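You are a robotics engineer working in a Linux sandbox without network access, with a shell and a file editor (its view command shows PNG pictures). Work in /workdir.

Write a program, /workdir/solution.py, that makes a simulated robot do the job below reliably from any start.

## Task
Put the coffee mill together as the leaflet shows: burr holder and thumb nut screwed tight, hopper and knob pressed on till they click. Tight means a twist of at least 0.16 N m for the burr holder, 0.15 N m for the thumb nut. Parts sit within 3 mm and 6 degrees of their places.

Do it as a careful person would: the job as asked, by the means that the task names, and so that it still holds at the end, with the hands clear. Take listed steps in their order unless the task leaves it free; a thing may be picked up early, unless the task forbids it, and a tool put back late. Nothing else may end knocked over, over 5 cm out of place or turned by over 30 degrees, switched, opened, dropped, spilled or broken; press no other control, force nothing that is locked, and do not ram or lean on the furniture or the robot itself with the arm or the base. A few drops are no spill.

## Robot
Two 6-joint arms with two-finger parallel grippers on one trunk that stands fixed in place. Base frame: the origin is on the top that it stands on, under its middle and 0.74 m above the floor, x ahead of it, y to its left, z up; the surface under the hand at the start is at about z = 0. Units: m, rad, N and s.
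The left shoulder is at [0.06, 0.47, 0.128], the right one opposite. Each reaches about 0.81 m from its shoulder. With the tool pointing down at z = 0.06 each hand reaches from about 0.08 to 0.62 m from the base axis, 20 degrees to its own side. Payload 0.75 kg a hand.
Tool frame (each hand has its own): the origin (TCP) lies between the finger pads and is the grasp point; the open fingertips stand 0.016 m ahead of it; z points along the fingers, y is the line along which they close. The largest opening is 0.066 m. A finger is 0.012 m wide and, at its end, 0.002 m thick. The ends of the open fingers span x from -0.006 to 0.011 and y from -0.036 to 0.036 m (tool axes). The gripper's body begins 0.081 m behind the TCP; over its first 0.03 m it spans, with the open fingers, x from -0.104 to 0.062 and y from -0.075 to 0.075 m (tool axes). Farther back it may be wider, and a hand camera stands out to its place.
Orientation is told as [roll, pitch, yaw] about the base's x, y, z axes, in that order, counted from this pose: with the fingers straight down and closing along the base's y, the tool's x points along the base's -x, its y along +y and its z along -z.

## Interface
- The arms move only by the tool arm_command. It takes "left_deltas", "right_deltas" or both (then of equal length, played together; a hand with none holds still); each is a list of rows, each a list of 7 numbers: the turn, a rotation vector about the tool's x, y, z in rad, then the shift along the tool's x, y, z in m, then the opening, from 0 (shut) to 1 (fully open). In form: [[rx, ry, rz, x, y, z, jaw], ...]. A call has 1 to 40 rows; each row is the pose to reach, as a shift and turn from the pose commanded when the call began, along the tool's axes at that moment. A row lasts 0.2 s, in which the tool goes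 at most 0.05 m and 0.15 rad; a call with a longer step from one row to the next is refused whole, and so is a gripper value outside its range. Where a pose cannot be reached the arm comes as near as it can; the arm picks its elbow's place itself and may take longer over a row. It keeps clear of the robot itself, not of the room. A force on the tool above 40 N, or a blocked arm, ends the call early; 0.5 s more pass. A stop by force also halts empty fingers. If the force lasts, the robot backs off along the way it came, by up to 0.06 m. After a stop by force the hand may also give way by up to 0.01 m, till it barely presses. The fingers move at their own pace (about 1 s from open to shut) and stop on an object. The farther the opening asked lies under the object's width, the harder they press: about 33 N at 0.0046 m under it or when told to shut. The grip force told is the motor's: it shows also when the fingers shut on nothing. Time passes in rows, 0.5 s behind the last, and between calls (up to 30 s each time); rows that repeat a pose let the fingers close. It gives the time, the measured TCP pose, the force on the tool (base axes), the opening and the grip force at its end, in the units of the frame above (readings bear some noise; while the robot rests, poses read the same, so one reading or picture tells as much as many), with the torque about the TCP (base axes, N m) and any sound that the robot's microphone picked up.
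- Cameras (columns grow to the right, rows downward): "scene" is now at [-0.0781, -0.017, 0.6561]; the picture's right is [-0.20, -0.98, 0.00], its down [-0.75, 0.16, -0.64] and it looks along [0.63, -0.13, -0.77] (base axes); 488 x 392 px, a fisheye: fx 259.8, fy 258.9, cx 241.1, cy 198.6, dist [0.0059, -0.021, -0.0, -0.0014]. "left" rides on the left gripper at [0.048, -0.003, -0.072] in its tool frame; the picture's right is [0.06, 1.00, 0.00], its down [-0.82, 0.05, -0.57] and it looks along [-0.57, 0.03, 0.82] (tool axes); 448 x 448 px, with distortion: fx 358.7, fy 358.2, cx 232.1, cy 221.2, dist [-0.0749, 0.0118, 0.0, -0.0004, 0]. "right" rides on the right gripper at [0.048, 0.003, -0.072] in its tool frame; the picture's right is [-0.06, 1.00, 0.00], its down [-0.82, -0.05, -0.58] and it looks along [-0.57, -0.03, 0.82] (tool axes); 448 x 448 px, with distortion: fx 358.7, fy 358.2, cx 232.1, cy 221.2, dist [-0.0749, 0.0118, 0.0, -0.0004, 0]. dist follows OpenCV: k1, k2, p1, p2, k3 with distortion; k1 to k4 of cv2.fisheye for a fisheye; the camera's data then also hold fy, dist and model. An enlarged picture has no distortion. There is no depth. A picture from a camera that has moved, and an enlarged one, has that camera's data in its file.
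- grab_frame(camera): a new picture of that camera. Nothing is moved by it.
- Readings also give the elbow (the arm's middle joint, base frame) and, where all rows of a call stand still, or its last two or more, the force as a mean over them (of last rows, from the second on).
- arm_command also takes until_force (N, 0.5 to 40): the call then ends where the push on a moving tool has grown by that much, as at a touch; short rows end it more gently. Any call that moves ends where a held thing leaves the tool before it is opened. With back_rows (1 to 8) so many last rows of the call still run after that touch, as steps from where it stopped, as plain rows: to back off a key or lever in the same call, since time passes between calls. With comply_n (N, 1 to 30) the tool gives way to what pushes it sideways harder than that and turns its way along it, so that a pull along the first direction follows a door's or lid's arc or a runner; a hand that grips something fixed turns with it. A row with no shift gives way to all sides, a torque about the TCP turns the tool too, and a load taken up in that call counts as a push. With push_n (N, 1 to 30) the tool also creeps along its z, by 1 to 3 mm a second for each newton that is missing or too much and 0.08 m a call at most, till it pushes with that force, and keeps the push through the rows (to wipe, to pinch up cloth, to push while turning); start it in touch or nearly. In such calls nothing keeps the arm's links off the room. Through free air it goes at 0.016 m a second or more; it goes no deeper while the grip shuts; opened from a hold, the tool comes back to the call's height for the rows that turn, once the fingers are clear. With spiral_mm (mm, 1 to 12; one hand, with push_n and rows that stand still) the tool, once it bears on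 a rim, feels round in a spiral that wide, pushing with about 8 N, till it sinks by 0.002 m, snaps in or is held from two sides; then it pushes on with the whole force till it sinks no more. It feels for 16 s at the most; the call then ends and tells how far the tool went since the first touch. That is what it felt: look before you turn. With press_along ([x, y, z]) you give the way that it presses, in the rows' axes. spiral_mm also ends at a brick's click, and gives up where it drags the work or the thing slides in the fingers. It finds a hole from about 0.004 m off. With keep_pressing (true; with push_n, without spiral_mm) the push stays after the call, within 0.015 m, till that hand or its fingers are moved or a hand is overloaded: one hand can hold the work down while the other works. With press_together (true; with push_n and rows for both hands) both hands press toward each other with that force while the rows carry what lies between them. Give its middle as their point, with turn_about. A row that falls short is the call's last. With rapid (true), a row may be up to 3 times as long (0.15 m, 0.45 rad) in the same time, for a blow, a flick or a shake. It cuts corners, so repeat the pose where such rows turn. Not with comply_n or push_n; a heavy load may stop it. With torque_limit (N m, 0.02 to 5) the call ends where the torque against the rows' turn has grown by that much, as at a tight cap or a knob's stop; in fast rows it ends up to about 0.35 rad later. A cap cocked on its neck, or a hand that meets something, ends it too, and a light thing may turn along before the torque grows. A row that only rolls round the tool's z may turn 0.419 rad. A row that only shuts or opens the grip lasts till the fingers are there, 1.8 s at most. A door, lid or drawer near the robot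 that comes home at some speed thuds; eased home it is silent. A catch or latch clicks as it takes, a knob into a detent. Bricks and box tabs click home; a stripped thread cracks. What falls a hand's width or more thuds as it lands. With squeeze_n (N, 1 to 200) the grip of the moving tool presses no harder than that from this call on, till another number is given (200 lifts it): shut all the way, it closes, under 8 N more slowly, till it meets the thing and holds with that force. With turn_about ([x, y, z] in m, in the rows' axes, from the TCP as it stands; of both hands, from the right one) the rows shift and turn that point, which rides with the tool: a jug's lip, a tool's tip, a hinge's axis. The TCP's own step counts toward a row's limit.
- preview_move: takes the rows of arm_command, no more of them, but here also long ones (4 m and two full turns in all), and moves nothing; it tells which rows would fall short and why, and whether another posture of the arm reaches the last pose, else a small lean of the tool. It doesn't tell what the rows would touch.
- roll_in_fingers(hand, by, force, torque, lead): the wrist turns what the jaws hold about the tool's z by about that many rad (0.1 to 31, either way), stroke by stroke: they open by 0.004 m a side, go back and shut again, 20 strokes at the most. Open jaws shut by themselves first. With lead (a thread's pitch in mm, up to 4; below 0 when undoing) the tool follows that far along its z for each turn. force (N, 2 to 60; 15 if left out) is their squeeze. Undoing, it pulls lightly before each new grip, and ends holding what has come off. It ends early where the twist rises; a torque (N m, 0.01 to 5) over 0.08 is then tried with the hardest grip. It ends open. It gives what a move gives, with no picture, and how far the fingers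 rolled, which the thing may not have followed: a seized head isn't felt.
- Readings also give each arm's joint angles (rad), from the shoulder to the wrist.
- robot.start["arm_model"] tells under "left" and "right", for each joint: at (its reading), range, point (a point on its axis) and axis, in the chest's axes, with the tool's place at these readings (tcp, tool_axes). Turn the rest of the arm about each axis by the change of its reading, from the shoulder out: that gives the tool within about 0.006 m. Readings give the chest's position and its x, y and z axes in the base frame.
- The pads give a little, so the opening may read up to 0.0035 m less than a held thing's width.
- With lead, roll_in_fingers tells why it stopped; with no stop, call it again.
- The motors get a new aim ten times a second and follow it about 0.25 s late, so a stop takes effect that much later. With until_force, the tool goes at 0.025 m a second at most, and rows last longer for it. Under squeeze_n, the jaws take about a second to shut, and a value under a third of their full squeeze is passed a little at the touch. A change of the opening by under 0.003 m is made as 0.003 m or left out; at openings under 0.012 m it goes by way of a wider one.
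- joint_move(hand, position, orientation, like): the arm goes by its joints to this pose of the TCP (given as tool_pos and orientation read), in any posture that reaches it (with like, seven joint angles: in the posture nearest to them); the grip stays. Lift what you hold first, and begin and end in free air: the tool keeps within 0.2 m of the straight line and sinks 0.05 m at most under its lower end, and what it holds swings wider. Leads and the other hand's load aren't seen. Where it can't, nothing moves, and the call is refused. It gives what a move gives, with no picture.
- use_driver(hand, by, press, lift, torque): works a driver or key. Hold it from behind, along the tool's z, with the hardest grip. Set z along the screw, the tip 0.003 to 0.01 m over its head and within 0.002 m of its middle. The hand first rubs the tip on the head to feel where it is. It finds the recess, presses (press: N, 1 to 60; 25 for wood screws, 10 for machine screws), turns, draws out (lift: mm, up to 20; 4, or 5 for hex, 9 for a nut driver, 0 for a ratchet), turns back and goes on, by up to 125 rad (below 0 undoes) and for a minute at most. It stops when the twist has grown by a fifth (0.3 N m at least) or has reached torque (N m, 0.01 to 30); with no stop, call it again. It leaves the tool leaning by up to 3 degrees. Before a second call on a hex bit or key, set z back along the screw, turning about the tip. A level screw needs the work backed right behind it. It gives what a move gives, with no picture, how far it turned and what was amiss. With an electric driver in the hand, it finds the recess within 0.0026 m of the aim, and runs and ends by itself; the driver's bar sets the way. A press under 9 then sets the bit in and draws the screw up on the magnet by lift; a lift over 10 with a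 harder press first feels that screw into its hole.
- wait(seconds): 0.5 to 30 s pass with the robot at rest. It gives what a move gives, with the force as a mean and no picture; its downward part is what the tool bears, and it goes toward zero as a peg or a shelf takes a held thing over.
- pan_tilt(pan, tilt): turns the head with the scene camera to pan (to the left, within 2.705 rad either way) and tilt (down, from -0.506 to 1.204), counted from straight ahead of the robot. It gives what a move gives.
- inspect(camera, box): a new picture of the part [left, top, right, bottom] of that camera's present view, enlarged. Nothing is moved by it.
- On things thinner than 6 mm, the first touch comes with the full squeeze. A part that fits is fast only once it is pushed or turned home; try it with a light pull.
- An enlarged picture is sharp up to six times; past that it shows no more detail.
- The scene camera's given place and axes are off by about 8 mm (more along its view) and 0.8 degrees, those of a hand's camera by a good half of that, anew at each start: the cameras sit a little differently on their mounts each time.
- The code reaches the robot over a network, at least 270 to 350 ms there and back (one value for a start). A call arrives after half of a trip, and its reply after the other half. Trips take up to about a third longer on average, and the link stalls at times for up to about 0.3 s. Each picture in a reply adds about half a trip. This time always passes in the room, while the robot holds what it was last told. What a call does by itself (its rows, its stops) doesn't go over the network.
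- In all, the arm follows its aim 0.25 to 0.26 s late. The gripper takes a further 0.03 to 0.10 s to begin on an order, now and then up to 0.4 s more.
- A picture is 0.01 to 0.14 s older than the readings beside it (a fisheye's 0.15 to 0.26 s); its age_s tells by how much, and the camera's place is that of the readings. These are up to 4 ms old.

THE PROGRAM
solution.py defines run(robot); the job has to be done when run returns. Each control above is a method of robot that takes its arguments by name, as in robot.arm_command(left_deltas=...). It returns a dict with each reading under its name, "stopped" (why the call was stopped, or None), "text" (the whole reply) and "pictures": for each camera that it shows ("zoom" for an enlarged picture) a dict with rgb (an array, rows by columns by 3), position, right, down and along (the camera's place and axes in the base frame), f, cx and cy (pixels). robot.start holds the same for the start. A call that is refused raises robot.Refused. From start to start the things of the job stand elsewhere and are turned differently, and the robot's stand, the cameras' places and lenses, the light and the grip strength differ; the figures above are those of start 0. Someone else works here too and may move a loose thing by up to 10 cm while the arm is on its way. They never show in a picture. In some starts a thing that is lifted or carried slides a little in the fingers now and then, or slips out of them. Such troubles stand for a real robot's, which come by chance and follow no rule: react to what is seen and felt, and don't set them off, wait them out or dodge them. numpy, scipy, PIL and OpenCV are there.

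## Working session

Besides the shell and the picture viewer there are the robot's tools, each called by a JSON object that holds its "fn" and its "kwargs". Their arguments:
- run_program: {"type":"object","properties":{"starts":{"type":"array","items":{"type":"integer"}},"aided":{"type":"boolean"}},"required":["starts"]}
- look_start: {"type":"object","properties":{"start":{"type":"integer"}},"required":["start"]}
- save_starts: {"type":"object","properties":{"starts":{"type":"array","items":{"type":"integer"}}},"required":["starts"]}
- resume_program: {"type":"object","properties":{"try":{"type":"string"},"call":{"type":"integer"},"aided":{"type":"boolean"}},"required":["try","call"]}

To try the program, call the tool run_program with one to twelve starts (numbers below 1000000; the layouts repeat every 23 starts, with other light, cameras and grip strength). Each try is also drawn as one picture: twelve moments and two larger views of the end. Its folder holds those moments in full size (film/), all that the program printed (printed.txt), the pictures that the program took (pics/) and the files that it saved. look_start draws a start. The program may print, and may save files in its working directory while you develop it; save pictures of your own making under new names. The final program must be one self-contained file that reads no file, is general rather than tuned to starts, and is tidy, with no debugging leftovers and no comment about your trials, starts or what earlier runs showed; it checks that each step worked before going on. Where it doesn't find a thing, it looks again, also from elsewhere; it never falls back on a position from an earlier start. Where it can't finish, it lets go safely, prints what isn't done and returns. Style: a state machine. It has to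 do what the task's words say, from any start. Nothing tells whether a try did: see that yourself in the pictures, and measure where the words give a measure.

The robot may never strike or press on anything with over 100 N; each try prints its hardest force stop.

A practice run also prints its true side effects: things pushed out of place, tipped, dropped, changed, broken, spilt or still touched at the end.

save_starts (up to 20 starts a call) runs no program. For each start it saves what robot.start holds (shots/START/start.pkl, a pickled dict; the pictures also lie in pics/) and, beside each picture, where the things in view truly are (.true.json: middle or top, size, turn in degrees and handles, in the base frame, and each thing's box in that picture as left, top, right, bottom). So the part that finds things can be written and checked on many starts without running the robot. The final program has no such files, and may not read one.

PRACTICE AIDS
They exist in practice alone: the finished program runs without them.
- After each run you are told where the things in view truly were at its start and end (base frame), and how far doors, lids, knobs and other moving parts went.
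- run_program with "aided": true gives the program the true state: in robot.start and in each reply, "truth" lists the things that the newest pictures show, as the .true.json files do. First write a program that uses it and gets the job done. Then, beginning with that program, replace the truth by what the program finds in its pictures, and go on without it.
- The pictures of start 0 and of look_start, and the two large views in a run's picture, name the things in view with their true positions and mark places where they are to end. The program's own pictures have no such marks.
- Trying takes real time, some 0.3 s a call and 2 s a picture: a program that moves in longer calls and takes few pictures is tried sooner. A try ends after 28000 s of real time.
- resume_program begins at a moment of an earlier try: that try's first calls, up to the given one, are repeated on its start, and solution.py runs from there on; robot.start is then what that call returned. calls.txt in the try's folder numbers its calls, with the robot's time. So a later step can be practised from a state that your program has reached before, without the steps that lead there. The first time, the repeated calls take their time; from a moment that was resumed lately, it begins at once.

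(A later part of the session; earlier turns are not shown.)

```bash
cd /workdir; mkdir -p src; cat > src/10_geometry.py <<'EOF'
import cv2
import numpy as np
from scipy.spatial import ConvexHull
from scipy.spatial.transform import Rotation

MM = 1e-3
DEG = np.pi / 180
UP = np.array([0.0, 0.0, 1.0])
FINGERS_DOWN = np.diag([-1.0, 1.0, -1.0])


class Trouble(Exception):
    """A step did not work out."""


# ---------------------------------------------------------------- geometry

def unit(v):
    v = np.asarray(v, float)
    return v / np.maximum(np.linalg.norm(v, axis=-1, keepdims=True), 1e-12)


def turn(vector):
    return Rotation.from_rotvec(np.asarray(vector, float)).as_matrix()


def turn_vector(R):
    return Rotation.from_matrix(R).as_rotvec()


def about_z(angle):
    return turn([0, 0, angle])


def wrap(angle, period=2 * np.pi):
    return (angle + period / 2) % period - period / 2


def bearing(v):
    return np.arctan2(v[1], v[0])


def level(angle):
    return np.array([np.cos(angle), np.sin(angle), 0.0])


def turn_between(a, b):
    axis = np.cross(a, b)
    return turn(unit(axis) * np.arctan2(np.linalg.norm(axis), np.dot(a, b)))


class Pose:
    def __init__(self, R=np.eye(3), p=(0, 0, 0)):
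        self.R, self.p = np.array(R, float), np.array(p, float)

    def __matmul__(self, other):
        return Pose(self.R @ other.R, self.world(other.p))

    def inverse(self):
        return Pose(self.R.T, -self.p @ self.R)

    def world(self, points):
        return np.asarray(points) @ self.R.T + self.p

    def local(self, points):
        return (np.asarray(points) - self.p) @ self.R

    def shifted(self, by):
        return Pose(self.R, self.p + by)

    def towards(self, other, share):
        return Pose(turn(share * turn_vector(other.R @ self.R.T)) @ self.R, self.p + share * (other.p - self.p))

    @property
    def axis(self):
        return self.R[:, 2]

    @property
    def yaw(self):
        return bearing(self.R[:, 0])

    @property
    def lean(self):
        return np.arccos(np.clip(self.R[2, 2], -1, 1))


def hand_pose(point, yaw, pitch=0.0):
    """Fingers down, or raised by pitch towards yaw; the camera is on the side opposite to yaw."""
    return Pose(about_z(yaw) @ turn([0, -pitch, 0]) @ FINGERS_DOWN, point)


EOF
cat > src/20_shapes.py <<'EOF'
# ------------------------------------------------- shapes (given in mm)

class Shape:
    """The edges of a thing and the solids that hide edges, with z up from its foot."""

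    def __init__(self):
        self.rings, self.cones, self.lines, self.faces, self.hulls = [], [], [], [], []

    def lathe(self, profile, edges=(), x=0.0):
        """A turned body: its profile as (radius, height), and which corners show as edges."""
        profile, at = np.array(profile, float) * MM, np.array([x * MM, 0, 0])
        self.rings += [(at, *profile[i]) for i in edges]
        for a, b in zip(profile[:-1], profile[1:]):
            self.faces.append((at, *a, *b))
            if b[1] - a[1] > 2 * MM:
                self.cones.append((at, *a, *b))
        return self

    def path(self, points):
        points = np.array(points, float) * MM
        self.lines += list(zip(points[:-1], points[1:]))
        return self

    def hull(self, points):
        self.hulls.append(np.unique(ConvexHull(np.array(points, float) * MM).equations.round(7), axis=0))
        return self

    def box(self, xs, ys, zs, edges=True):
        self.hull([(x, y, z) for x in xs for y in ys for z in zs])
        if edges:
            corners = [(xs[0], ys[0]), (xs[1], ys[0]), (xs[1], ys[1]), (xs[0], ys[1])]
            for z in zs:
                self.path([(*c, z) for c in corners + corners[:1]])
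            for c in corners:
                self.path([(*c, z) for z in zs])
        return self

    def outline(self, eye, step):
        """Points along the edges as seen from eye, and their tangents."""
        points, tangents, lines = [np.zeros((0, 3))], [np.zeros((0, 3))], list(self.lines)
        for at, r, z in self.rings:
            a = np.linspace(0, 2 * np.pi, max(10, int(2 * np.pi * r / step)), endpoint=False)
            points.append(at + np.c_[r * np.cos(a), r * np.sin(a), z + 0 * a])
            tangents.append(np.c_[-np.sin(a), np.cos(a), 0 * a])
        for at, r0, z0, r1, z1 in self.cones:
            d = eye - at
            c = (r0 + (r1 - r0) * (d[2] - z0) / (z1 - z0)) / max(np.hypot(d[0], d[1]), 1e-9)
            if abs(c) < 0.95:
                for a in bearing(d) + np.array([-1, 1]) * np.arccos(c):
                    lines.append((at + r0 * level(a) + z0 * UP, at + r1 * level(a) + z1 * UP))
        for p, q in lines:
            n = max(1, int(np.linalg.norm(q - p) / step))
            points.append(p + np.outer((np.arange(n) + 0.5) / n, q - p))
            tangents.append(np.tile(unit(q - p), (n, 1)))
        return np.vstack(points), np.vstack(tangents)

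    def hides(self, points, eye):
        """Which of the points this shape hides from eye."""
        far = np.linalg.norm(eye - points, axis=1)
        rays = (eye - points) / far[:, None]
        hidden, near, skin = np.zeros(len(points), bool), 0.5 * MM, 0.03 * MM
        with np.errstate(all='ignore'):
            for at, r0, z0, r1, z1 in self.faces:
                (x, y, z), (dx, dy, dz) = (points - at).T, rays.T
                if abs(z1 - z0) < 1e-6:
                    t = (z0 - z) / dz
                    r = np.hypot(x + t * dx, y + t * dy)
                    hidden |= (t > near) & (t < far) & (r > min(r0, r1)) & (r < max(r0, r1))
                    continue
                slope = (r1 - r0) / (z1 - z0)
                r, dr = r0 + slope * (z - z0) - np.sign(z1 - z0) * skin, slope * dz
                a, b, c = dx * dx + dy * dy - dr * dr, x * dx + y * dy - r * dr, x * x + y * y - r * r
                root = np.sqrt(b * b - a * c)
                for t in ((-b - root) / a, (-b + root) / a):
                    hidden |= (t > near) & (t < far) & (z + t * dz > min(z0, z1)) & (z + t * dz < max(z0, z1))
            for planes in self.hulls:
                slope = rays @ planes[:, :3].T
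                t = -(points @ planes[:, :3].T + planes[:, 3] + skin) / slope
                enter, leave = np.where(slope < 0, t, -np.inf).max(1), np.where(slope >= 0, t, np.inf).min(1)
                hidden |= (leave > enter) & (leave > 0) & (enter < far)
        return hidden


def hand_shape(opening):
    """The gripper in its tool frame; the edges are those that its own camera sees."""
    shape = Shape().box((-25, 25), (-75, 75), (-115, -81), edges=False)
    for side in (-1, 1):
        def at(x, y, z):
            return x, side * (opening / MM / 2 + y), z
        shape.path([at(7.91, -0.07, 16), at(-1.91, -0.07, 16), at(-23.69, 5.99, -44)])
        shape.path([at(7.91, 2.13, 16), at(13.97, 15.01, -14)])
        shape.hull([at(x, y, 16.3) for x in (-2.2, 8.2) for y in (-0.3, 2.4)]
                   + [at(x, y, -60) for x in (-30, 24) for y in (7, 36)])
        shape.hull([at(x, y, z) for x in (-30, 32) for y in (9, 60) for z in (-81, -46)])
    return shape


SHAPES = {
    'jar': Shape().lathe([(0, 0), (30, 0), (30, 7), (29.3, 7), (29.3, 58.6), (24.5, 58.6), (24.5, 72), (21.3, 72),
                          (21.3, 58.6), (0, 58.6)], edges=(1, 2, 4, 6, 7)),
    'holder': Shape().lathe([(0, 0), (28.5, 0), (28.5, 13), (29, 13), (29, 17), (24.6, 17), (24.6, 29), (21, 29),
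                             (21, 17), (15.55, 17), (15.55, 14), (10.6, 14), (10.6, 17), (2.9, 17), (2.9, 23.6),
                             (0, 23.6)], edges=(1, 4, 6, 9, 12)),
    'spindle': Shape().lathe([(0, 0), (12.5, 0), (12.5, 5.7), (11, 5.7), (5.9, 17.4), (5.25, 17.4), (5.25, 56),
                              (0, 56)], edges=(1, 2, 4, 6))
    .box((-3.45, 3.45), (-3.45, 3.45), (56, 68.4)).lathe([(2.9, 68.4), (2.9, 80), (2, 81), (0, 81)], edges=(2,)),
    'ring': Shape().lathe([(12.5, 0), (19.5, 0), (19.5, 22), (13.5, 22), (9.2, 14.2), (12.5, 0)], edges=(1, 2, 3, 4))
    .box((19.3, 23.9), (-3.3, 3.3), (3.6, 11.5)).box((-23.9, -19.3), (-3.3, 3.3), (3.6, 11.5)),
    'hopper': Shape().lathe([(25.5, 0), (29, 0), (29, 50), (25.5, 50), (25.5, 0)], edges=(1, 2, 3))
    .lathe([(6.3, 42), (10.35, 42), (10.35, 50), (6.3, 50), (6.3, 42)], edges=(2, 3)),
    'crank': Shape().box((-9.55, 9.55), (-9.55, 9.55), (0, 12.8)).box((9.55, 70), (-5.15, 5.15), (0, 6.5))
    .path([(-3.6, -3.6, 12.8), (3.6, -3.6, 12.8), (3.6, 3.6, 12.8), (-3.6, 3.6, 12.8), (-3.6, -3.6, 12.8)])
    .lathe([(0, 0), (10.8, 0), (10.8, 6.7), (4, 6.7), (4, 25), (3, 26), (0, 26)], edges=(1, 2), x=79.6),
    'nut': Shape().lathe([(0, 0), (11.83, 0), (11.83, 14.3), (7.76, 18), (0, 18)], edges=(1, 2, 3)),
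    'knob': Shape().lathe([(0, 0), (10.15, 0), (14, 20.3), (14, 28), (8.35, 33), (0, 33)], edges=(1, 2, 3, 4)),
}


EOF
cat > src/30_belief.py <<'EOF'
# ------------------------------------------------- what is known of poses

def slack(across=0.0, along=0.0, lean=0.0, spin=0.0):
    """Standard deviations of a pose in mm and degrees, across and along its parent's z."""
    return np.array([across * MM, across * MM, along * MM, lean * DEG, lean * DEG, spin * DEG])


class Frame:
    """A pose in its parent's axes. The belief holds how far it may be off."""

    def __init__(self, belief, parent, local, doubt, shape=None):
        self.belief, self.shape, self.slot = belief, shape, belief.enrol(self)
        self.place(parent, local, doubt)

    def place(self, parent, local, doubt):
        self.parent, self.value = parent, local
        self.belief.cov[self.slot, :] = self.belief.cov[:, self.slot] = 0
        self.loosen(doubt)

    def attach(self, parent, doubt):
        self.place(parent, parent.pose().inverse() @ self.pose() if parent else self.pose(), doubt)

    def loosen(self, doubt):
        self.belief.cov[self.slot, self.slot] += np.diag(np.square(doubt))

    def pose(self):
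        return self.parent.pose() @ self.value if self.parent else self.value

    def nudge(self, step):
        self.value = Pose(turn(step[3:]) @ self.value.R, self.value.p + step[:3])

    def twists(self):
        axes = self.parent.pose().R if self.parent else np.eye(3)
        return np.block([[axes, np.cross(self.pose().p, axes.T).T], [np.zeros((3, 3)), axes]])

    def motion(self):
        """How the frame moves (shift at the base's origin, turn) with each unknown of the belief."""
        motion = self.parent.motion() if self.parent else np.zeros((6, len(self.belief.cov)))
        motion[:, self.slot] = self.twists()
        return motion


class Belief:
    """A Kalman filter over joint offsets, camera mounts and the poses of the parts."""

    def __init__(self):
        self.frames, self.cov = [], np.zeros((0, 0))

    def enrol(self, frame):
        self.frames.append(frame)
        self.cov = np.pad(self.cov, (0, 6))
        return slice(len(self.cov) - 6, len(self.cov))

    def snapshot(self):
        return [f.value for f in self.frames], self.cov.copy()

    def restore(self, snapshot):
        for frame, value in zip(self.frames, snapshot[0]):
            frame.value = value
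        self.cov = snapshot[1].copy()

    def step(self, information, pull, moved):
        """One Gauss-Newton step from the offset moved; gives the new offset and its covariance."""
        cov = np.linalg.solve(np.eye(len(self.cov)) + self.cov @ information, self.cov)
        offset = cov @ (pull + information @ moved)
        for frame in self.frames:
            frame.nudge((offset - moved)[frame.slot])
        return offset, (cov + cov.T) / 2

    def bodies(self):
        return [f for f in self.frames if f.shape is not None]


# ------------------------------------------------------------- pictures

class View:
    """One picture, taken by a camera whose pose is a frame of the belief."""

    def __init__(self, picture, camera, aim=np.eye(3)):
        self.camera, self.belief, self.aim = camera, camera.belief, Pose(aim)
        self.rgb = np.asarray(picture['rgb'])
        self.smooth = cv2.GaussianBlur(self.rgb.astype(np.float32), (0, 0), 0.8)
        self.focal = np.array([picture['f'], picture.get('fy', picture['f'])])
        self.centre = np.array([picture['cx'], picture['cy']])
        self.dist = np.array(picture.get('dist', np.zeros(5)), float)
        self.fisheye = picture.get('model') == 'fisheye'
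        self.size = np.array(self.rgb.shape[1::-1])
        self.grain = None

    def pose(self):
        return self.camera.pose() @ self.aim

    def project(self, points):
        k = self.dist
        if self.fisheye:
            r = np.maximum(np.hypot(points[:, 0], points[:, 1]), 1e-9)
            a = np.arctan2(r, points[:, 2])
            xy = points[:, :2] * (a * np.polyval([*k[3::-1], 1], a * a) / r)[:, None]
        else:
            xy = np.clip(points[:, :2] / np.maximum(points[:, 2:], 1e-4), -1.5, 1.5)
            (x, y), s = xy.T, (xy * xy).sum(1)
            xy = xy * (1 + k[0] * s + k[1] * s * s)[:, None] + np.c_[
                2 * k[2] * x * y + k[3] * (s + 2 * x * x), k[2] * (s + 2 * y * y) + 2 * k[3] * x * y]
        return xy * self.focal + self.centre

    def pixel(self, points):
        return self.project(self.pose().local(np.atleast_2d(points)))

    def inside(self, pixels, margin=3):
        return np.all((pixels > margin) & (pixels < self.size - 1 - margin), axis=-1)

    def sample(self, pixels, image=None):
        pixels = pixels.astype(np.float32)
        return cv2.remap(self.smooth if image is None else image, pixels[..., 0], pixels[..., 1], cv2.INTER_LINEAR,
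                         borderMode=cv2.BORDER_REPLICATE)

    def hidden(self, points, skip=None):
        eye, hidden = self.pose().p, np.zeros(len(points), bool)
        for body in self.belief.bodies():
            if body is not skip and not hidden.all():
                pose = body.pose()
                hidden[~hidden] = body.shape.hides(pose.local(points[~hidden]), pose.local(eye))
        return hidden

    def edges(self, body, spacing=4.0):
        """The body's visible edge points: in its own frame, as pixels, and their normals in the picture."""
        pose = body.pose()
        eye = pose.local(self.pose().p)
        points, tangents = body.shape.outline(eye, spacing * np.linalg.norm(eye) / self.focal[0])
        keep = self.inside(self.pixel(pose.world(points)))
        if body is not self.camera.parent:
            keep[keep] = ~self.hidden(pose.world(points[keep]))
        points, tangents = points[keep], tangents[keep]
        pixels = self.pixel(pose.world(points))
        along = unit(self.pixel(pose.world(points + 1e-5 * tangents)) - pixels)
        return points, pixels, np.c_[-along[:, 1], along[:, 0]]

    def nearest_edges(self, pixels, normals, reach):
        """Along each normal: how far off the nearest clear edge lies, and how clear it is (0 to 1)."""
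        s = np.arange(-np.ceil(reach) - 2, np.ceil(reach) + 2.1, 0.5)
        along = np.c_[normals[:, 1], -normals[:, 0]]
        strip = sum(self.sample((pixels + k * along)[:, None] + s[:, None] * normals[:, None]) for k in (-1.3, 0, 1.3))
        slope, s = np.linalg.norm(strip[:, 2:] - strip[:, :-2], axis=2), s[1:-1]
        contrast = slope / (np.linalg.norm(strip[:, 1:-1], axis=2) + 75)
        contrast[:, [0, -1]] = 0
        contrast[:, 1:-1] *= (slope[:, 1:-1] >= slope[:, :-2]) & (slope[:, 1:-1] > slope[:, 2:])
        merit = np.minimum(contrast, 0.06) * np.exp(-0.5 * (s / (0.7 * reach)) ** 2)
        k, i = np.arange(len(pixels)), np.clip(merit.argmax(1), 1, len(s) - 2)
        a, b, c = slope[k, i - 1], slope[k, i], slope[k, i + 1]
        offset = s[i] + 0.5 * np.clip(0.5 * (a - c) / np.minimum(a - 2 * b + c, -1e-6), -1, 1)
        return offset, np.clip((contrast[k, i] - 0.012) / 0.035, 0, 1)

    def sensitivity(self, body, points, normals):
        """How each point moves along its normal in the picture with each unknown of the belief."""
        pose = self.pose()
        pixels = self.project(pose.local(points))
        d = np.stack([((self.project(pose.local(points + 1e-5 * e)) - pixels) * normals).sum(1) / 1e-5
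                      for e in np.eye(3)], 1)
        return pixels, np.c_[d, np.cross(points, d)] @ (body.motion() - self.camera.motion())

    def fit(self, bodies, reaches=(4, 3, 2, 2, 1.5), noise=1.2):
        """Corrects the belief till the bodies' edges lie on the picture's edges."""
        belief = self.belief
        moved, cov = np.zeros(len(belief.cov)), belief.cov
        for reach in reaches:
            matches = []
            for body in bodies:
                points, pixels, normals = self.edges(body)
                if len(points) >= 6:
                    offset, clear = self.nearest_edges(pixels, normals, reach)
                    matches.append((body, points, pixels + offset[:, None] * normals, normals, clear))
            for _ in range(3 if matches else 0):
                information, pull = 0, 0
                for body, points, goals, normals, clear in matches:
                    pixels, J = self.sensitivity(body, body.pose().world(points), normals)
                    miss = ((goals - pixels) * normals).sum(1)
                    weight = clear / (1 + (miss / (0.4 * reach)) ** 2) ** 2 / noise ** 2
                    information, pull = information + J.T @ (J * weight[:, None]), pull + J.T @ (weight * miss)
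                moved, cov = belief.step(information, pull, moved)
        belief.cov = cov

    def agreement(self, body):
        """The share of the body's visible edges that the picture shows."""
        _, pixels, normals = self.edges(body)
        if len(pixels) < 10:
            return 0.0
        offset, clear = self.nearest_edges(pixels, normals, 2)
        return float(np.mean(np.minimum(2 * clear, 1) * (np.abs(offset) < 1.1)))

    def match_map(self, pixels, normals, radius):
        """How well edges with these normals fit the picture, for each shift up to radius."""
        if self.grain is None:
            image = cv2.GaussianBlur(self.smooth, (0, 0), 0.7)
            gx, gy = cv2.Sobel(image, cv2.CV_32F, 1, 0) / 8, cv2.Sobel(image, cv2.CV_32F, 0, 1) / 8
            a, b = (gx * gx - gy * gy).sum(2), 2 * (gx * gy).sum(2)
            power = np.hypot(a, b) + 1e-9
            gain = np.tanh(np.sqrt(power) / (np.linalg.norm(image, axis=2) + 25) / 0.05) / power
            self.grain = [cv2.GaussianBlur(c * gain, (0, 0), 1.0) for c in (a, b)]
        a, b = (np.pad(c, radius) for c in self.grain)
        score = np.zeros((2 * radius + 1,) * 2, np.float32)
        for (u, v), (nx, ny) in zip(np.round(pixels).astype(int), normals):
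            window = np.s_[v:v + 2 * radius + 1, u:u + 2 * radius + 1]
            score += np.float32(nx * nx - ny * ny) * a[window] + np.float32(2 * nx * ny) * b[window]
        return score / len(pixels)

    def seek(self, body, tries=4):
        """Searches the picture for the body as far as the belief leaves open; gives the agreement found."""
        belief, start = self.belief, self.belief.snapshot()
        points, pixels, normals = self.edges(body, 3.0)
        if len(points) < 10:
            return 0.0
        middle = points.mean(0)

        def middle_sensitivity():
            return self.sensitivity(body, np.tile(body.pose().world(middle), (2, 1)), np.eye(2))

        # The outline shifts as a whole (searched by correlation) and deforms (searched mode by mode).
        shift = middle_sensitivity()[1]
        spread = shift @ belief.cov @ shift.T + np.eye(2)
        rest = belief.cov - belief.cov @ shift.T @ np.linalg.solve(spread, shift @ belief.cov)
        J = self.sensitivity(body, body.pose().world(points), normals)[1]
        values, vectors = np.linalg.eigh(rest)
        root = vectors * np.sqrt(np.maximum(values, 0))
        _, sizes, modes = np.linalg.svd(J @ root / np.sqrt(len(J)), full_matrices=False)
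        counts = np.minimum((2.2 * sizes[:3] / 1.6 + 0.3).astype(int), (5, 3, 1)[:len(sizes)])
        grid = np.stack(np.meshgrid(*[np.linspace(-2.2, 2.2, 2 * n + 1) if n else [0.0] for n in counts]), -1)
        radius = int(np.clip(3.5 * np.sqrt(np.linalg.eigvalsh(spread)[-1]), 4, 130))
        shifts = np.stack(np.meshgrid(*[np.arange(-radius, radius + 1)] * 2), -1)
        unlikely = np.einsum('...i,ij,...j', shifts, np.linalg.inv(spread), shifts)
        candidates = []
        for amounts in grid.reshape(-1, len(counts)):
            if amounts @ amounts > 7:
                continue
            step = root @ (amounts @ modes[:len(counts)])
            for frame in belief.frames:
                frame.nudge(step[frame.slot])
            _, pixels, normals = self.edges(body, 4.0)
            if len(pixels) >= 10:
                score = self.match_map(pixels, normals, radius) - 0.004 * (unlikely + amounts @ amounts)
                best = np.unravel_index(score.argmax(), score.shape)
                candidates.append((score[best], step, np.diag(middle_sensitivity()[0]) + shifts[best]))
            belief.restore(start)
        results = []
        for _, step, goal in sorted(candidates, key=lambda c: -c[0])[:tries]:
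            for frame in belief.frames:
                frame.nudge(step[frame.slot])
            for _ in range(2):
                now, shift = middle_sensitivity()
                move = belief.cov @ shift.T @ np.linalg.solve(spread, goal - np.diag(now))
                for frame in belief.frames:
                    frame.nudge(move[frame.slot])
                step = step + move
            self.fit([body], start=step)
            results.append((self.agreement(body), belief.snapshot()))
            belief.restore(start)
        if not results:
            return 0.0
        agreement, best = max(results, key=lambda r: r[0])
        belief.restore(best)
        return agreement


EOF
python3 - <<'EOF'
import re
s=open('/workdir/src/30_belief.py').read()
s=s.replace("def fit(self, bodies, reaches=(4, 3, 2, 2, 1.5), noise=1.2):","def fit(self, bodies, start=None, reaches=(4, 3, 2, 1.5), noise=1.2):")
s=s.replace("moved, cov = np.zeros(len(belief.cov)), belief.cov\n","moved, cov = np.zeros(len(belief.cov)) if start is None else start, belief.cov\n")
open('/workdir/src/30_belief.py','w').write(s)
EOF
cat > src/40_arm.py <<'EOF'
# ------------------------------------------------------------------ arms

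JOINTS = [0, 1, 3, 4, 5, 6]
FULL_OPENING = 0.066
TIP = 16 * MM
PLAY = slack(0.7, 0.9, 0.3, 0.3)


def read_pose(reply, side):
    angles = Rotation.from_euler('xyz', reply[side + '_orientation']).as_matrix()
    return Pose(angles @ FINGERS_DOWN, reply[side + '_tool_pos'])


def picture_pose(picture):
    axes = np.c_[picture['right'], picture['down'], picture['along']]
    return Pose(Rotation.from_matrix(axes).as_matrix(), picture['position'])


class Arm(Frame):
    """An arm. Its unknowns are the offsets of its joints; tool and camera hang on it as frames."""

    def __init__(self, belief, link, side):
        self.link, self.side, self.sign = link, side, 1 if side == 'left' else -1
        model, start = link.start['arm_model'][side], link.start
        chest = Pose(np.array(start['chest axes']).T, start['chest position'])
        self.zero = np.array(model['at'])[JOINTS]
        self.limits = np.array(model['range'])[JOINTS]
        self.axes = unit(np.array(model['axis'])[JOINTS] @ chest.R.T)
        self.pivots = chest.world(np.array(model['point'])[JOINTS])
        self.home = chest @ Pose(Rotation.from_matrix(np.array(model['tool_axes']).T).as_matrix(), model['tcp'])
        self.shoulder = self.pivots[1]
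        super().__init__(belief, None, np.zeros(6), np.array([0.5, 0.6, 0.6, 1.4, 1.2, 3.0]) * DEG)
        self.read = read_pose(start, side)
        self.q = self.solve(self.read, self.zero)
        self.aim = self.read
        self.trim = np.zeros((2, 6))
        self.jaw, self.width = 1.0, start[side + '_grip_width']
        self.tool = Frame(belief, self, Pose(), PLAY, hand_shape(self.width))
        self.lens = start['pictures'][side]
        self.camera = Frame(belief, self.tool, self.read.inverse() @ picture_pose(self.lens), slack(4.5, 5, 0.3, 0.3))

    def chain(self, q):
        """The joints' axes, points on them, and the tool's pose at the angles q."""
        moved, axes, pivots = Pose(), [], []
        for axis, pivot, R in zip(self.axes, self.pivots, turn(self.axes * (q - self.zero)[:, None])):
            axes.append(moved.R @ axis)
            pivots.append(moved.world(pivot))
            moved = moved @ Pose(R, pivot - R @ pivot)
        return np.array(axes), np.array(pivots), moved @ self.home

    def solve(self, goal, q):
        """The angles nearest to q that give the pose, or None."""
        for _ in range(40):
            axes, pivots, pose = self.chain(q)
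            miss = np.r_[goal.p - pose.p, 0.2 * turn_vector(goal.R @ pose.R.T)]
            if np.linalg.norm(miss) < 1e-6:
                return q
            J = np.vstack([np.cross(axes, pose.p - pivots).T, 0.2 * axes.T])
            step = np.linalg.solve(J.T @ J + 1e-6 * np.eye(6), J.T @ miss)
            q = q + step / max(1.0, np.abs(step).max() / 0.4)
        return None

    def pose(self):
        return self.chain(self.q + self.value)[2]

    def nudge(self, step):
        self.value = self.value + step

    def twists(self):
        axes, pivots, _ = self.chain(self.q + self.value)
        return np.vstack([np.cross(pivots, axes).T, axes.T])

    def update(self, reply):
        """Takes in new readings. What was known of the tool's play fades as the arm moves."""
        read = read_pose(reply, self.side)
        way = np.linalg.norm(read.p - self.read.p) / 0.15 + np.linalg.norm(turn_vector(read.R @ self.read.R.T)) / 1.5
        q = self.solve(read, np.array(reply[self.side + '_joint angles'])[JOINTS])
        self.read, self.q = read, np.array(reply[self.side + '_joint angles'])[JOINTS] if q is None else q
        kept = np.exp(-way - 0.03 * min(way / 0.005, 1))
        self.tool.value = Pose().towards(self.tool.value, kept)
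        self.belief.cov[self.tool.slot, :] *= kept
        self.belief.cov[:, self.tool.slot] *= kept
        self.tool.loosen(PLAY * np.sqrt(1 - kept ** 2))
        width = reply[self.side + '_grip_width']
        if abs(width - self.width) > 0.2 * MM:
            self.width, self.tool.shape = width, hand_shape(width)

    def angles_for(self, goal, near=None):
        """The joint readings at which the tool truly has this pose, or None where it is out of reach."""
        if near is None:
            waist = -self.sign * bearing(goal.p - 0.2 * goal.axis - self.shoulder)
            near = np.array([waist, 0.1, 1.4, 0.0, 1.6, 0.0])
            across = self.chain(near)[2]
            near[5] = (turn_vector(goal.R @ across.R.T) @ self.chain(near)[0][5])
        q = self.solve(goal @ self.tool.value.inverse(), near + self.value)
        if q is None:
            return None
        q = q - self.value
        margin = np.array([0.05, 0.08, 0.3, 0.05, 0.05, 0.04])
        return q if np.all((q > self.limits[:, 0] + margin) & (q < self.limits[:, 1] - 0.04)) else None

    def lag(self, q, heading):
        """How far the aim must lie off q against weight and friction, for joints that go this way (-1 to 1)."""
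        _, pivots, pose = self.chain(q)
        reach = np.linalg.norm((pose.p - 0.11 * pose.axis - pivots[1])[:2]) - 0.4
        sag = np.array([0, -20 - 60 * reach, -6.5, 0, 0, 0]) * 1e-3
        band = np.array([2.3, 16 + 36 * reach, 6.5, 2.8, 3.5, 3.2]) * 1e-3
        low, high = sag - band + self.trim[0], sag + band + self.trim[1]
        return (high + low) / 2 + heading * np.maximum(high - low, 0) / 2

    def rows(self, aims, jaw):
        rows, last = [], self.aim
        for aim in aims:
            n = int(max(np.linalg.norm(aim.p - last.p) / 0.048, np.linalg.norm(turn_vector(aim.R @ last.R.T)) / 0.145))
            for k in range(n + 1):
                step = self.aim.inverse() @ last.towards(aim, (k + 1) / (n + 1))
                rows.append([*turn_vector(step.R), *step.p, jaw])
            last = aim
        return rows

    def play(self, aims, **options):
        """Runs through these commanded poses."""
        while aims:
            n = 1
            while (n < min(len(aims), 30) and len(self.rows(aims[:n + 1], self.jaw)) <= 40
                   and np.linalg.norm(turn_vector(aims[n].R @ self.aim.R.T)) < 2.8):
                n += 1
            reply = self.link.call('arm_command', **{self.side + '_deltas': self.rows(aims[:n], self.jaw)}, **options)
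            self.aim, aims = aims[n - 1], aims[n:]
            if reply['stopped']:
                self.aim = self.chain(self.q + self.lag(self.q, 0))[2]
                break
        return reply

    def follow(self, path, **options):
        """Goes through these joint angles, leading each joint against its friction, and comes to rest there."""
        path, aims, heading, turned = [self.q, *path], [], np.zeros(6), self.q.copy()
        for i, q in enumerate(path[1:], 1):
            ahead = path[min(i + 1, len(path) - 1)] - turned
            heading = np.where(np.abs(ahead) > 0.6e-3, np.sign(ahead), heading)
            turned = np.where(np.abs(ahead) > 0.6e-3, q, turned)
            aims.append(self.chain(q + self.lag(q, heading))[2])
        aims += [aims[-1]] * 2 + [self.chain(q + self.lag(q, 0))[2]]
        reply = self.play(aims, **options)
        if not reply['stopped'] and not options:
            self.trim[(heading > 0).astype(int), range(6)] += 0.7 * np.abs(heading) * np.clip(q - self.q, -6e-3, 6e-3)
            self.trim = np.clip(self.trim, -8e-3, 8e-3)
        return reply

    def line(self, start, q, goal, step, end=None):
        """Joint angles along a straight way from the pose start (at q) to goal."""
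        end = self.angles_for(goal, q) if end is None else end
        if end is None:
            raise Trouble(f'the {self.side} hand cannot reach {np.round(goal.p, 3)}')
        roll = (end[5] - q[5]) * (self.chain(q)[0][5] @ start.axis)
        unrolled = goal @ Pose(about_z(-roll))
        angle = np.linalg.norm(turn_vector(unrolled.R @ start.R.T)) + abs(roll)
        n = int(max(np.linalg.norm(goal.p - start.p) / step, angle / 0.11)) + 1
        path = []
        for k in range(1, n + 1):
            share = k / n
            pose = start.towards(unrolled, share) @ Pose(about_z(share * roll))
            guess = q + (end - q) / (n + 1 - k)
            found = self.angles_for(pose, guess)
            q = guess if found is None else found
            path.append(q)
        return path

    def go(self, *goals, step=0.025, **options):
        """Takes the tool along straight lines through these true poses."""
        path, start, q = [], self.tool.pose(), self.q
        for goal in goals:
            path += self.line(start, q, goal, step, self.angles_for(goal))
            start, q = goal, path[-1]
        if len(path) > 3:
            path[-1:] = [path[-2] + (path[-1] - path[-2]) * share for share in (0.65, 0.92, 1.0)]
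        return self.follow(path, **options)

    def settle(self, goal, within=0.5 * MM, tries=3):
        """Corrects the tool's pose till it is as near to goal as asked."""
        for _ in range(tries):
            miss = goal.inverse() @ self.tool.pose()
            if np.linalg.norm(miss.p * [1, 1, 0.4]) < within and np.linalg.norm(turn_vector(miss.R)) < 0.5 * DEG:
                break
            self.go(goal)

    def anchor(self, rise=0.0):
        """Gives the arm an absolute aim, after calls that have shifted its aim by an unknown amount."""
        aim = self.chain(self.q + self.lag(self.q, 0))[2].shifted(rise * UP)
        like = np.insert(self.q, 2, 0.0)
        self.link.call('joint_move', hand=self.side, position=list(aim.p), like=list(like),
                       orientation=list(Rotation.from_matrix(aim.R @ FINGERS_DOWN).as_euler('xyz')))
        self.aim = aim

    def grip(self, opening, **options):
        self.jaw = float(np.clip(opening / FULL_OPENING, 0, 1))
        return self.link.call('arm_command', **{self.side + '_deltas': [[0] * 6 + [self.jaw]] * 2}, **options)

    def look(self, points=None, margin=0.0):
        """A picture of this hand's camera; with points, enlarged to show them and a margin (m) around."""
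        if points is not None:
            whole = View(self.lens, self.camera)
            seen = whole.pose().local(points)
            pixels = seen[:, :2] / seen[:, 2:] * whole.focal + whole.centre
            half = np.ptp(pixels, axis=0).max() / 2 + margin * whole.focal[0] / seen[:, 2].min()
            half = max(half, whole.size[0] / 10)
            if half < 0.4 * whole.size[0]:
                middle = np.clip((pixels.min(0) + pixels.max(0)) / 2, half, whole.size - half)
                box = [int(v) for v in (*(middle - half), *(middle + half))]
                picture = self.link.call('inspect', camera=self.side, box=box)['pictures']['zoom']
                aim = (self.read @ self.nominal).R.T @ picture_pose(picture).R
                return View(picture, self.camera, aim if np.linalg.norm(turn_vector(aim)) > 0.7 * DEG else np.eye(3))
        return View(self.link.call('grab_frame', camera=self.side)['pictures'][self.side], self.camera)


class Link:
    """Passes calls to the robot and hands the readings to the arms."""

    def __init__(self, robot):
        self.robot, self.start, self.reply, self.arms = robot, robot.start, robot.start, []

    def call(self, name, **arguments):
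        try:
            reply = getattr(self.robot, name)(**arguments)
        except self.robot.Refused as refusal:
            raise Trouble(f'{name} was refused: {refusal}')
        if 'left_tool_pos' in reply:
            self.reply = reply
            for arm in self.arms:
                arm.update(reply)
        return reply


EOF
python3 - <<'EOF'
s=open('/workdir/src/40_arm.py').read()
s=s.replace("""        self.camera = Frame(belief, self.tool, self.read.inverse() @ picture_pose(self.lens), slack(4.5, 5, 0.3, 0.3))
""","""        self.nominal = self.read.inverse() @ picture_pose(self.lens)
        self.camera = Frame(belief, self.tool, self.nominal, slack(4.5, 5, 0.3, 0.3))
""")
open('/workdir/src/40_arm.py','w').write(s)
EOF
cat > dev/lib.py <<'EOF'
import glob,pickle,json,sys
exec(''.join(open(f).read() for f in sorted(glob.glob('/workdir/src/[1-8]*.py'))),globals())
exec(open('/workdir/dev/hooks.py').read(),globals())
EOF
cat > dev/hooks.py <<'EOF'
from PIL import Image
import pickle, time
np.set_printoptions(precision=2,suppress=True,linewidth=200)
NAMES={'coffee mill jar':'jar','burr holder':'holder','mill spindle':'spindle','ring burr':'ring','mill hopper':'hopper','mill crank':'crank','thumb nut':'nut','crank knob':'knob'}
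def truth_pose(t):
    p=np.array([*t['centre'][:2],t['foot_top_z'][0]]); R=about_z(t['yaw']*DEG)
    if t['name']=='mill crank': p=p-R[:,0]*0.0404
    return Pose(R,p)
def draw(view,bodies,scale=1):
    im=cv2.resize(view.rgb,None,fx=scale,fy=scale,interpolation=cv2.INTER_CUBIC)
    for b in bodies:
        _,uv,_=view.edges(b,max(2,6/scale))
        for u,v in (uv+0.5)*scale-0.5: cv2.circle(im,(int(round(u*4)),int(round(v*4))),3,(0,255,255),-1,cv2.LINE_AA,2)
    return Image.fromarray(im)
EOF
cat > dev/t_ekf.py <<'EOF'
exec(open('/workdir/dev/lib.py').read())
class R:
    class Refused(Exception): pass
for run in sorted(glob.glob('runs/006_*'))[:2]:
    D=pickle.load(open(run+'/cal.pkl','rb')); rb=R(); rb.start=D['start']
    B=Belief(); link=Link(rb); arms={h:Arm(B,link,h) for h in ('left','right')}
    T={NAMES[t['name']]:truth_pose(t) for t in rb.start['truth'] if t['name'] in NAMES}
    rng=np.random.default_rng(0)
    parts={n:Frame(B,None,T[n].shifted([*rng.normal(0,.003,2),0]),slack(4,0.2,0.1,3 if n in('ring','crank','spindle') else 0),SHAPES[n]) for n in T}
    for k,e in enumerate(D['log']):
        if k%14>5: continue
        t0=time.time()
        for a in arms.values(): a.update(e['r'])
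        a=arms[e['hand']]; v=View(e['pic'],a.camera); s=''
        if k%14==0: s+=f'fing {v.seek(a.tool):.2f} '
        for n in (('holder','ring','knob','nut') if a.sign>0 else ('hopper','crank','spindle')):
            snap=B.snapshot(); g=v.seek(parts[n]); s+=f'{n} {g:.2f} '
            if g<0.4: B.restore(snap)
        print(e['hand'][0],k,s,np.degrees(a.value),(a.camera.value.p-a.nominal.p)*1000,round(time.time()-t0,1))
    print({n:np.round((parts[n].pose().p-T[n].p)*1000,1).tolist() for n in T})
EOF
python3 dev/t_ekf.py | sed 's/  */ /g'
```

```text
l 0 fing 0.99 holder 0.90 ring 0.82 knob 0.52 nut 0.98 [ 0.15 0.25 0.29 1.09 -0.82 -0.21] [ 6.89 5.17 -3.33] 1.0
l 1 holder 0.89 ring 0.82 knob 0.42 nut 0.96 [ 0.21 0.15 0.36 1.18 -1.07 0.61] [ 6.87 5.18 -3.34] 0.4
l 2 holder 0.90 ring 0.88 knob 0.46 nut 0.87 [ 0.23 0.11 0.38 1.16 -1.14 0.73] [ 6.88 5.2 -3.34] 0.4
l 3 holder 0.89 ring 0.92 knob 0.54 nut 0.91 [ 0.29 0.12 0.37 1.1 -1.24 0.84] [ 6.9 5.21 -3.32] 0.4
l 4 holder 0.88 ring 0.79 knob 0.46 nut 0.98 [ 0.29 0.1 0.39 1.11 -1.29 0.81] [ 6.91 5.21 -3.3 ] 0.4
l 5 holder 0.88 ring 0.80 knob 0.60 nut 0.96 [ 0.32 0.18 0.24 1.04 -1.22 0.77] [ 6.91 5.23 -3.28] 0.4
r 14 fing 1.00 hopper 0.95 crank 0.91 spindle 0.86 [-0.24 0.17 0.09 1.52 -0.78 1.51] [ 4.65 -0.25 -2.29] 1.0
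r 15 hopper 0.93 crank 0.77 spindle 0.64 [-0.32 0.08 0.15 1.63 -0.69 1.49] [ 4.66 -0.23 -2.27] 0.3
r 16 hopper 0.89 crank 0.90 spindle 0.83 [-0.36 0.12 0.02 1.78 -0.58 1.68] [ 4.69 -0.24 -2.24] 0.3
r 17 hopper 0.88 crank 0.74 spindle 0.76 [-0.38 0.07 0.02 1.79 -0.55 1.66] [ 4.68 -0.25 -2.25] 0.3
r 18 hopper 0.89 crank 0.76 spindle 0.79 [-0.38 0.08 0.01 1.78 -0.55 1.66] [ 4.68 -0.25 -2.25] 0.3
r 19 hopper 0.93 crank 0.79 spindle 0.75 [-0.4 0.06 0.02 1.8 -0.54 1.63] [ 4.68 -0.26 -2.25] 0.3
{'jar': [0.4, -0.4, 0.0], 'spindle': [0.1, 1.7, 0.0], 'ring': [-2.1, -3.0, 0.0], 'crank': [0.7, 1.5, -0.1], 'holder': [-1.0, -1.5, -0.0], 'hopper': [0.1, 2.1, 0.0], 'nut': [-2.6, -1.5, -0.0], 'knob': [-0.5, -3.5, 0.0]}
l 0 fing 0.63 holder 0.89 ring 0.88 knob 0.54 nut 0.98 [ 0.39 0.77 0.73 0.03 -1.5 0.54] [-7.56 0.74 7. ] 1.0
l 1 holder 0.82 ring 0.80 knob 0.70 nut 0.83 [ 0.5 0.61 0.75 0.26 -1.6 2.52] [-7.5 0.71 7.1 ] 0.5
l 2 holder 0.84 ring 0.82 knob 0.82 nut 0.78 [ 0.51 0.55 0.78 0.23 -1.66 2.58] [-7.52 0.74 7.11] 0.4
l 3 holder 0.88 ring 0.82 knob 0.67 nut 0.92 [ 0.6 0.25 0.95 -0.03 -1.65 3.17] [-7.65 0.98 7.21] 0.4
l 4 holder 0.84 ring 0.76 knob 0.56 nut 0.97 [ 0.59 0.22 0.97 -0.01 -1.72 3.24] [-7.64 0.98 7.25] 0.4
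l 5 holder 0.90 ring 0.82 knob 0.57 nut 0.91 [ 0.62 0.36 0.67 -0.14 -1.59 3.25] [-7.7 1.1 7.34] 0.4
r 14 fing 0.99 hopper 0.95 crank 0.90 spindle 0.84 [-0.22 0.19 0.02 1.36 -0.32 -2.89] [3.66 1.19 0.52] 1.0
r 15 hopper 0.90 crank 0.91 spindle 0.63 [-0.3 0.13 0.02 1.05 -0.01 -4.35] [3.66 1.2 0.52] 0.3
r 16 hopper 0.94 crank 0.82 spindle 0.86 [-0.31 0.2 -0.13 1.14 0.12 -4.41] [3.7 1.2 0.56] 0.3
r 17 hopper 0.86 crank 0.80 spindle 0.80 [-0.32 0.15 -0.14 1.12 0.19 -4.41] [3.69 1.18 0.55] 0.3
r 18 hopper 0.88 crank 0.87 spindle 0.75 [-0.32 0.16 -0.17 1.13 0.21 -4.43] [3.68 1.19 0.55] 0.3
r 19 hopper 0.94 crank 0.76 spindle 0.72 [-0.34 0.13 -0.13 1.15 0.19 -4.45] [3.68 1.18 0.54] 0.3
{'jar': [0.4, -0.4, 0.0], 'spindle': [-0.1, 0.5, 0.0], 'ring': [-3.2, -0.9, 0.1], 'crank': [-0.9, 1.3, -0.1], 'holder': [-1.6, -0.2, -0.1], 'hopper': [-1.1, 1.2, 0.0], 'nut': [-3.3, 0.7, -0.0], 'knob': [-1.9, -0.8, 0.1]}
```

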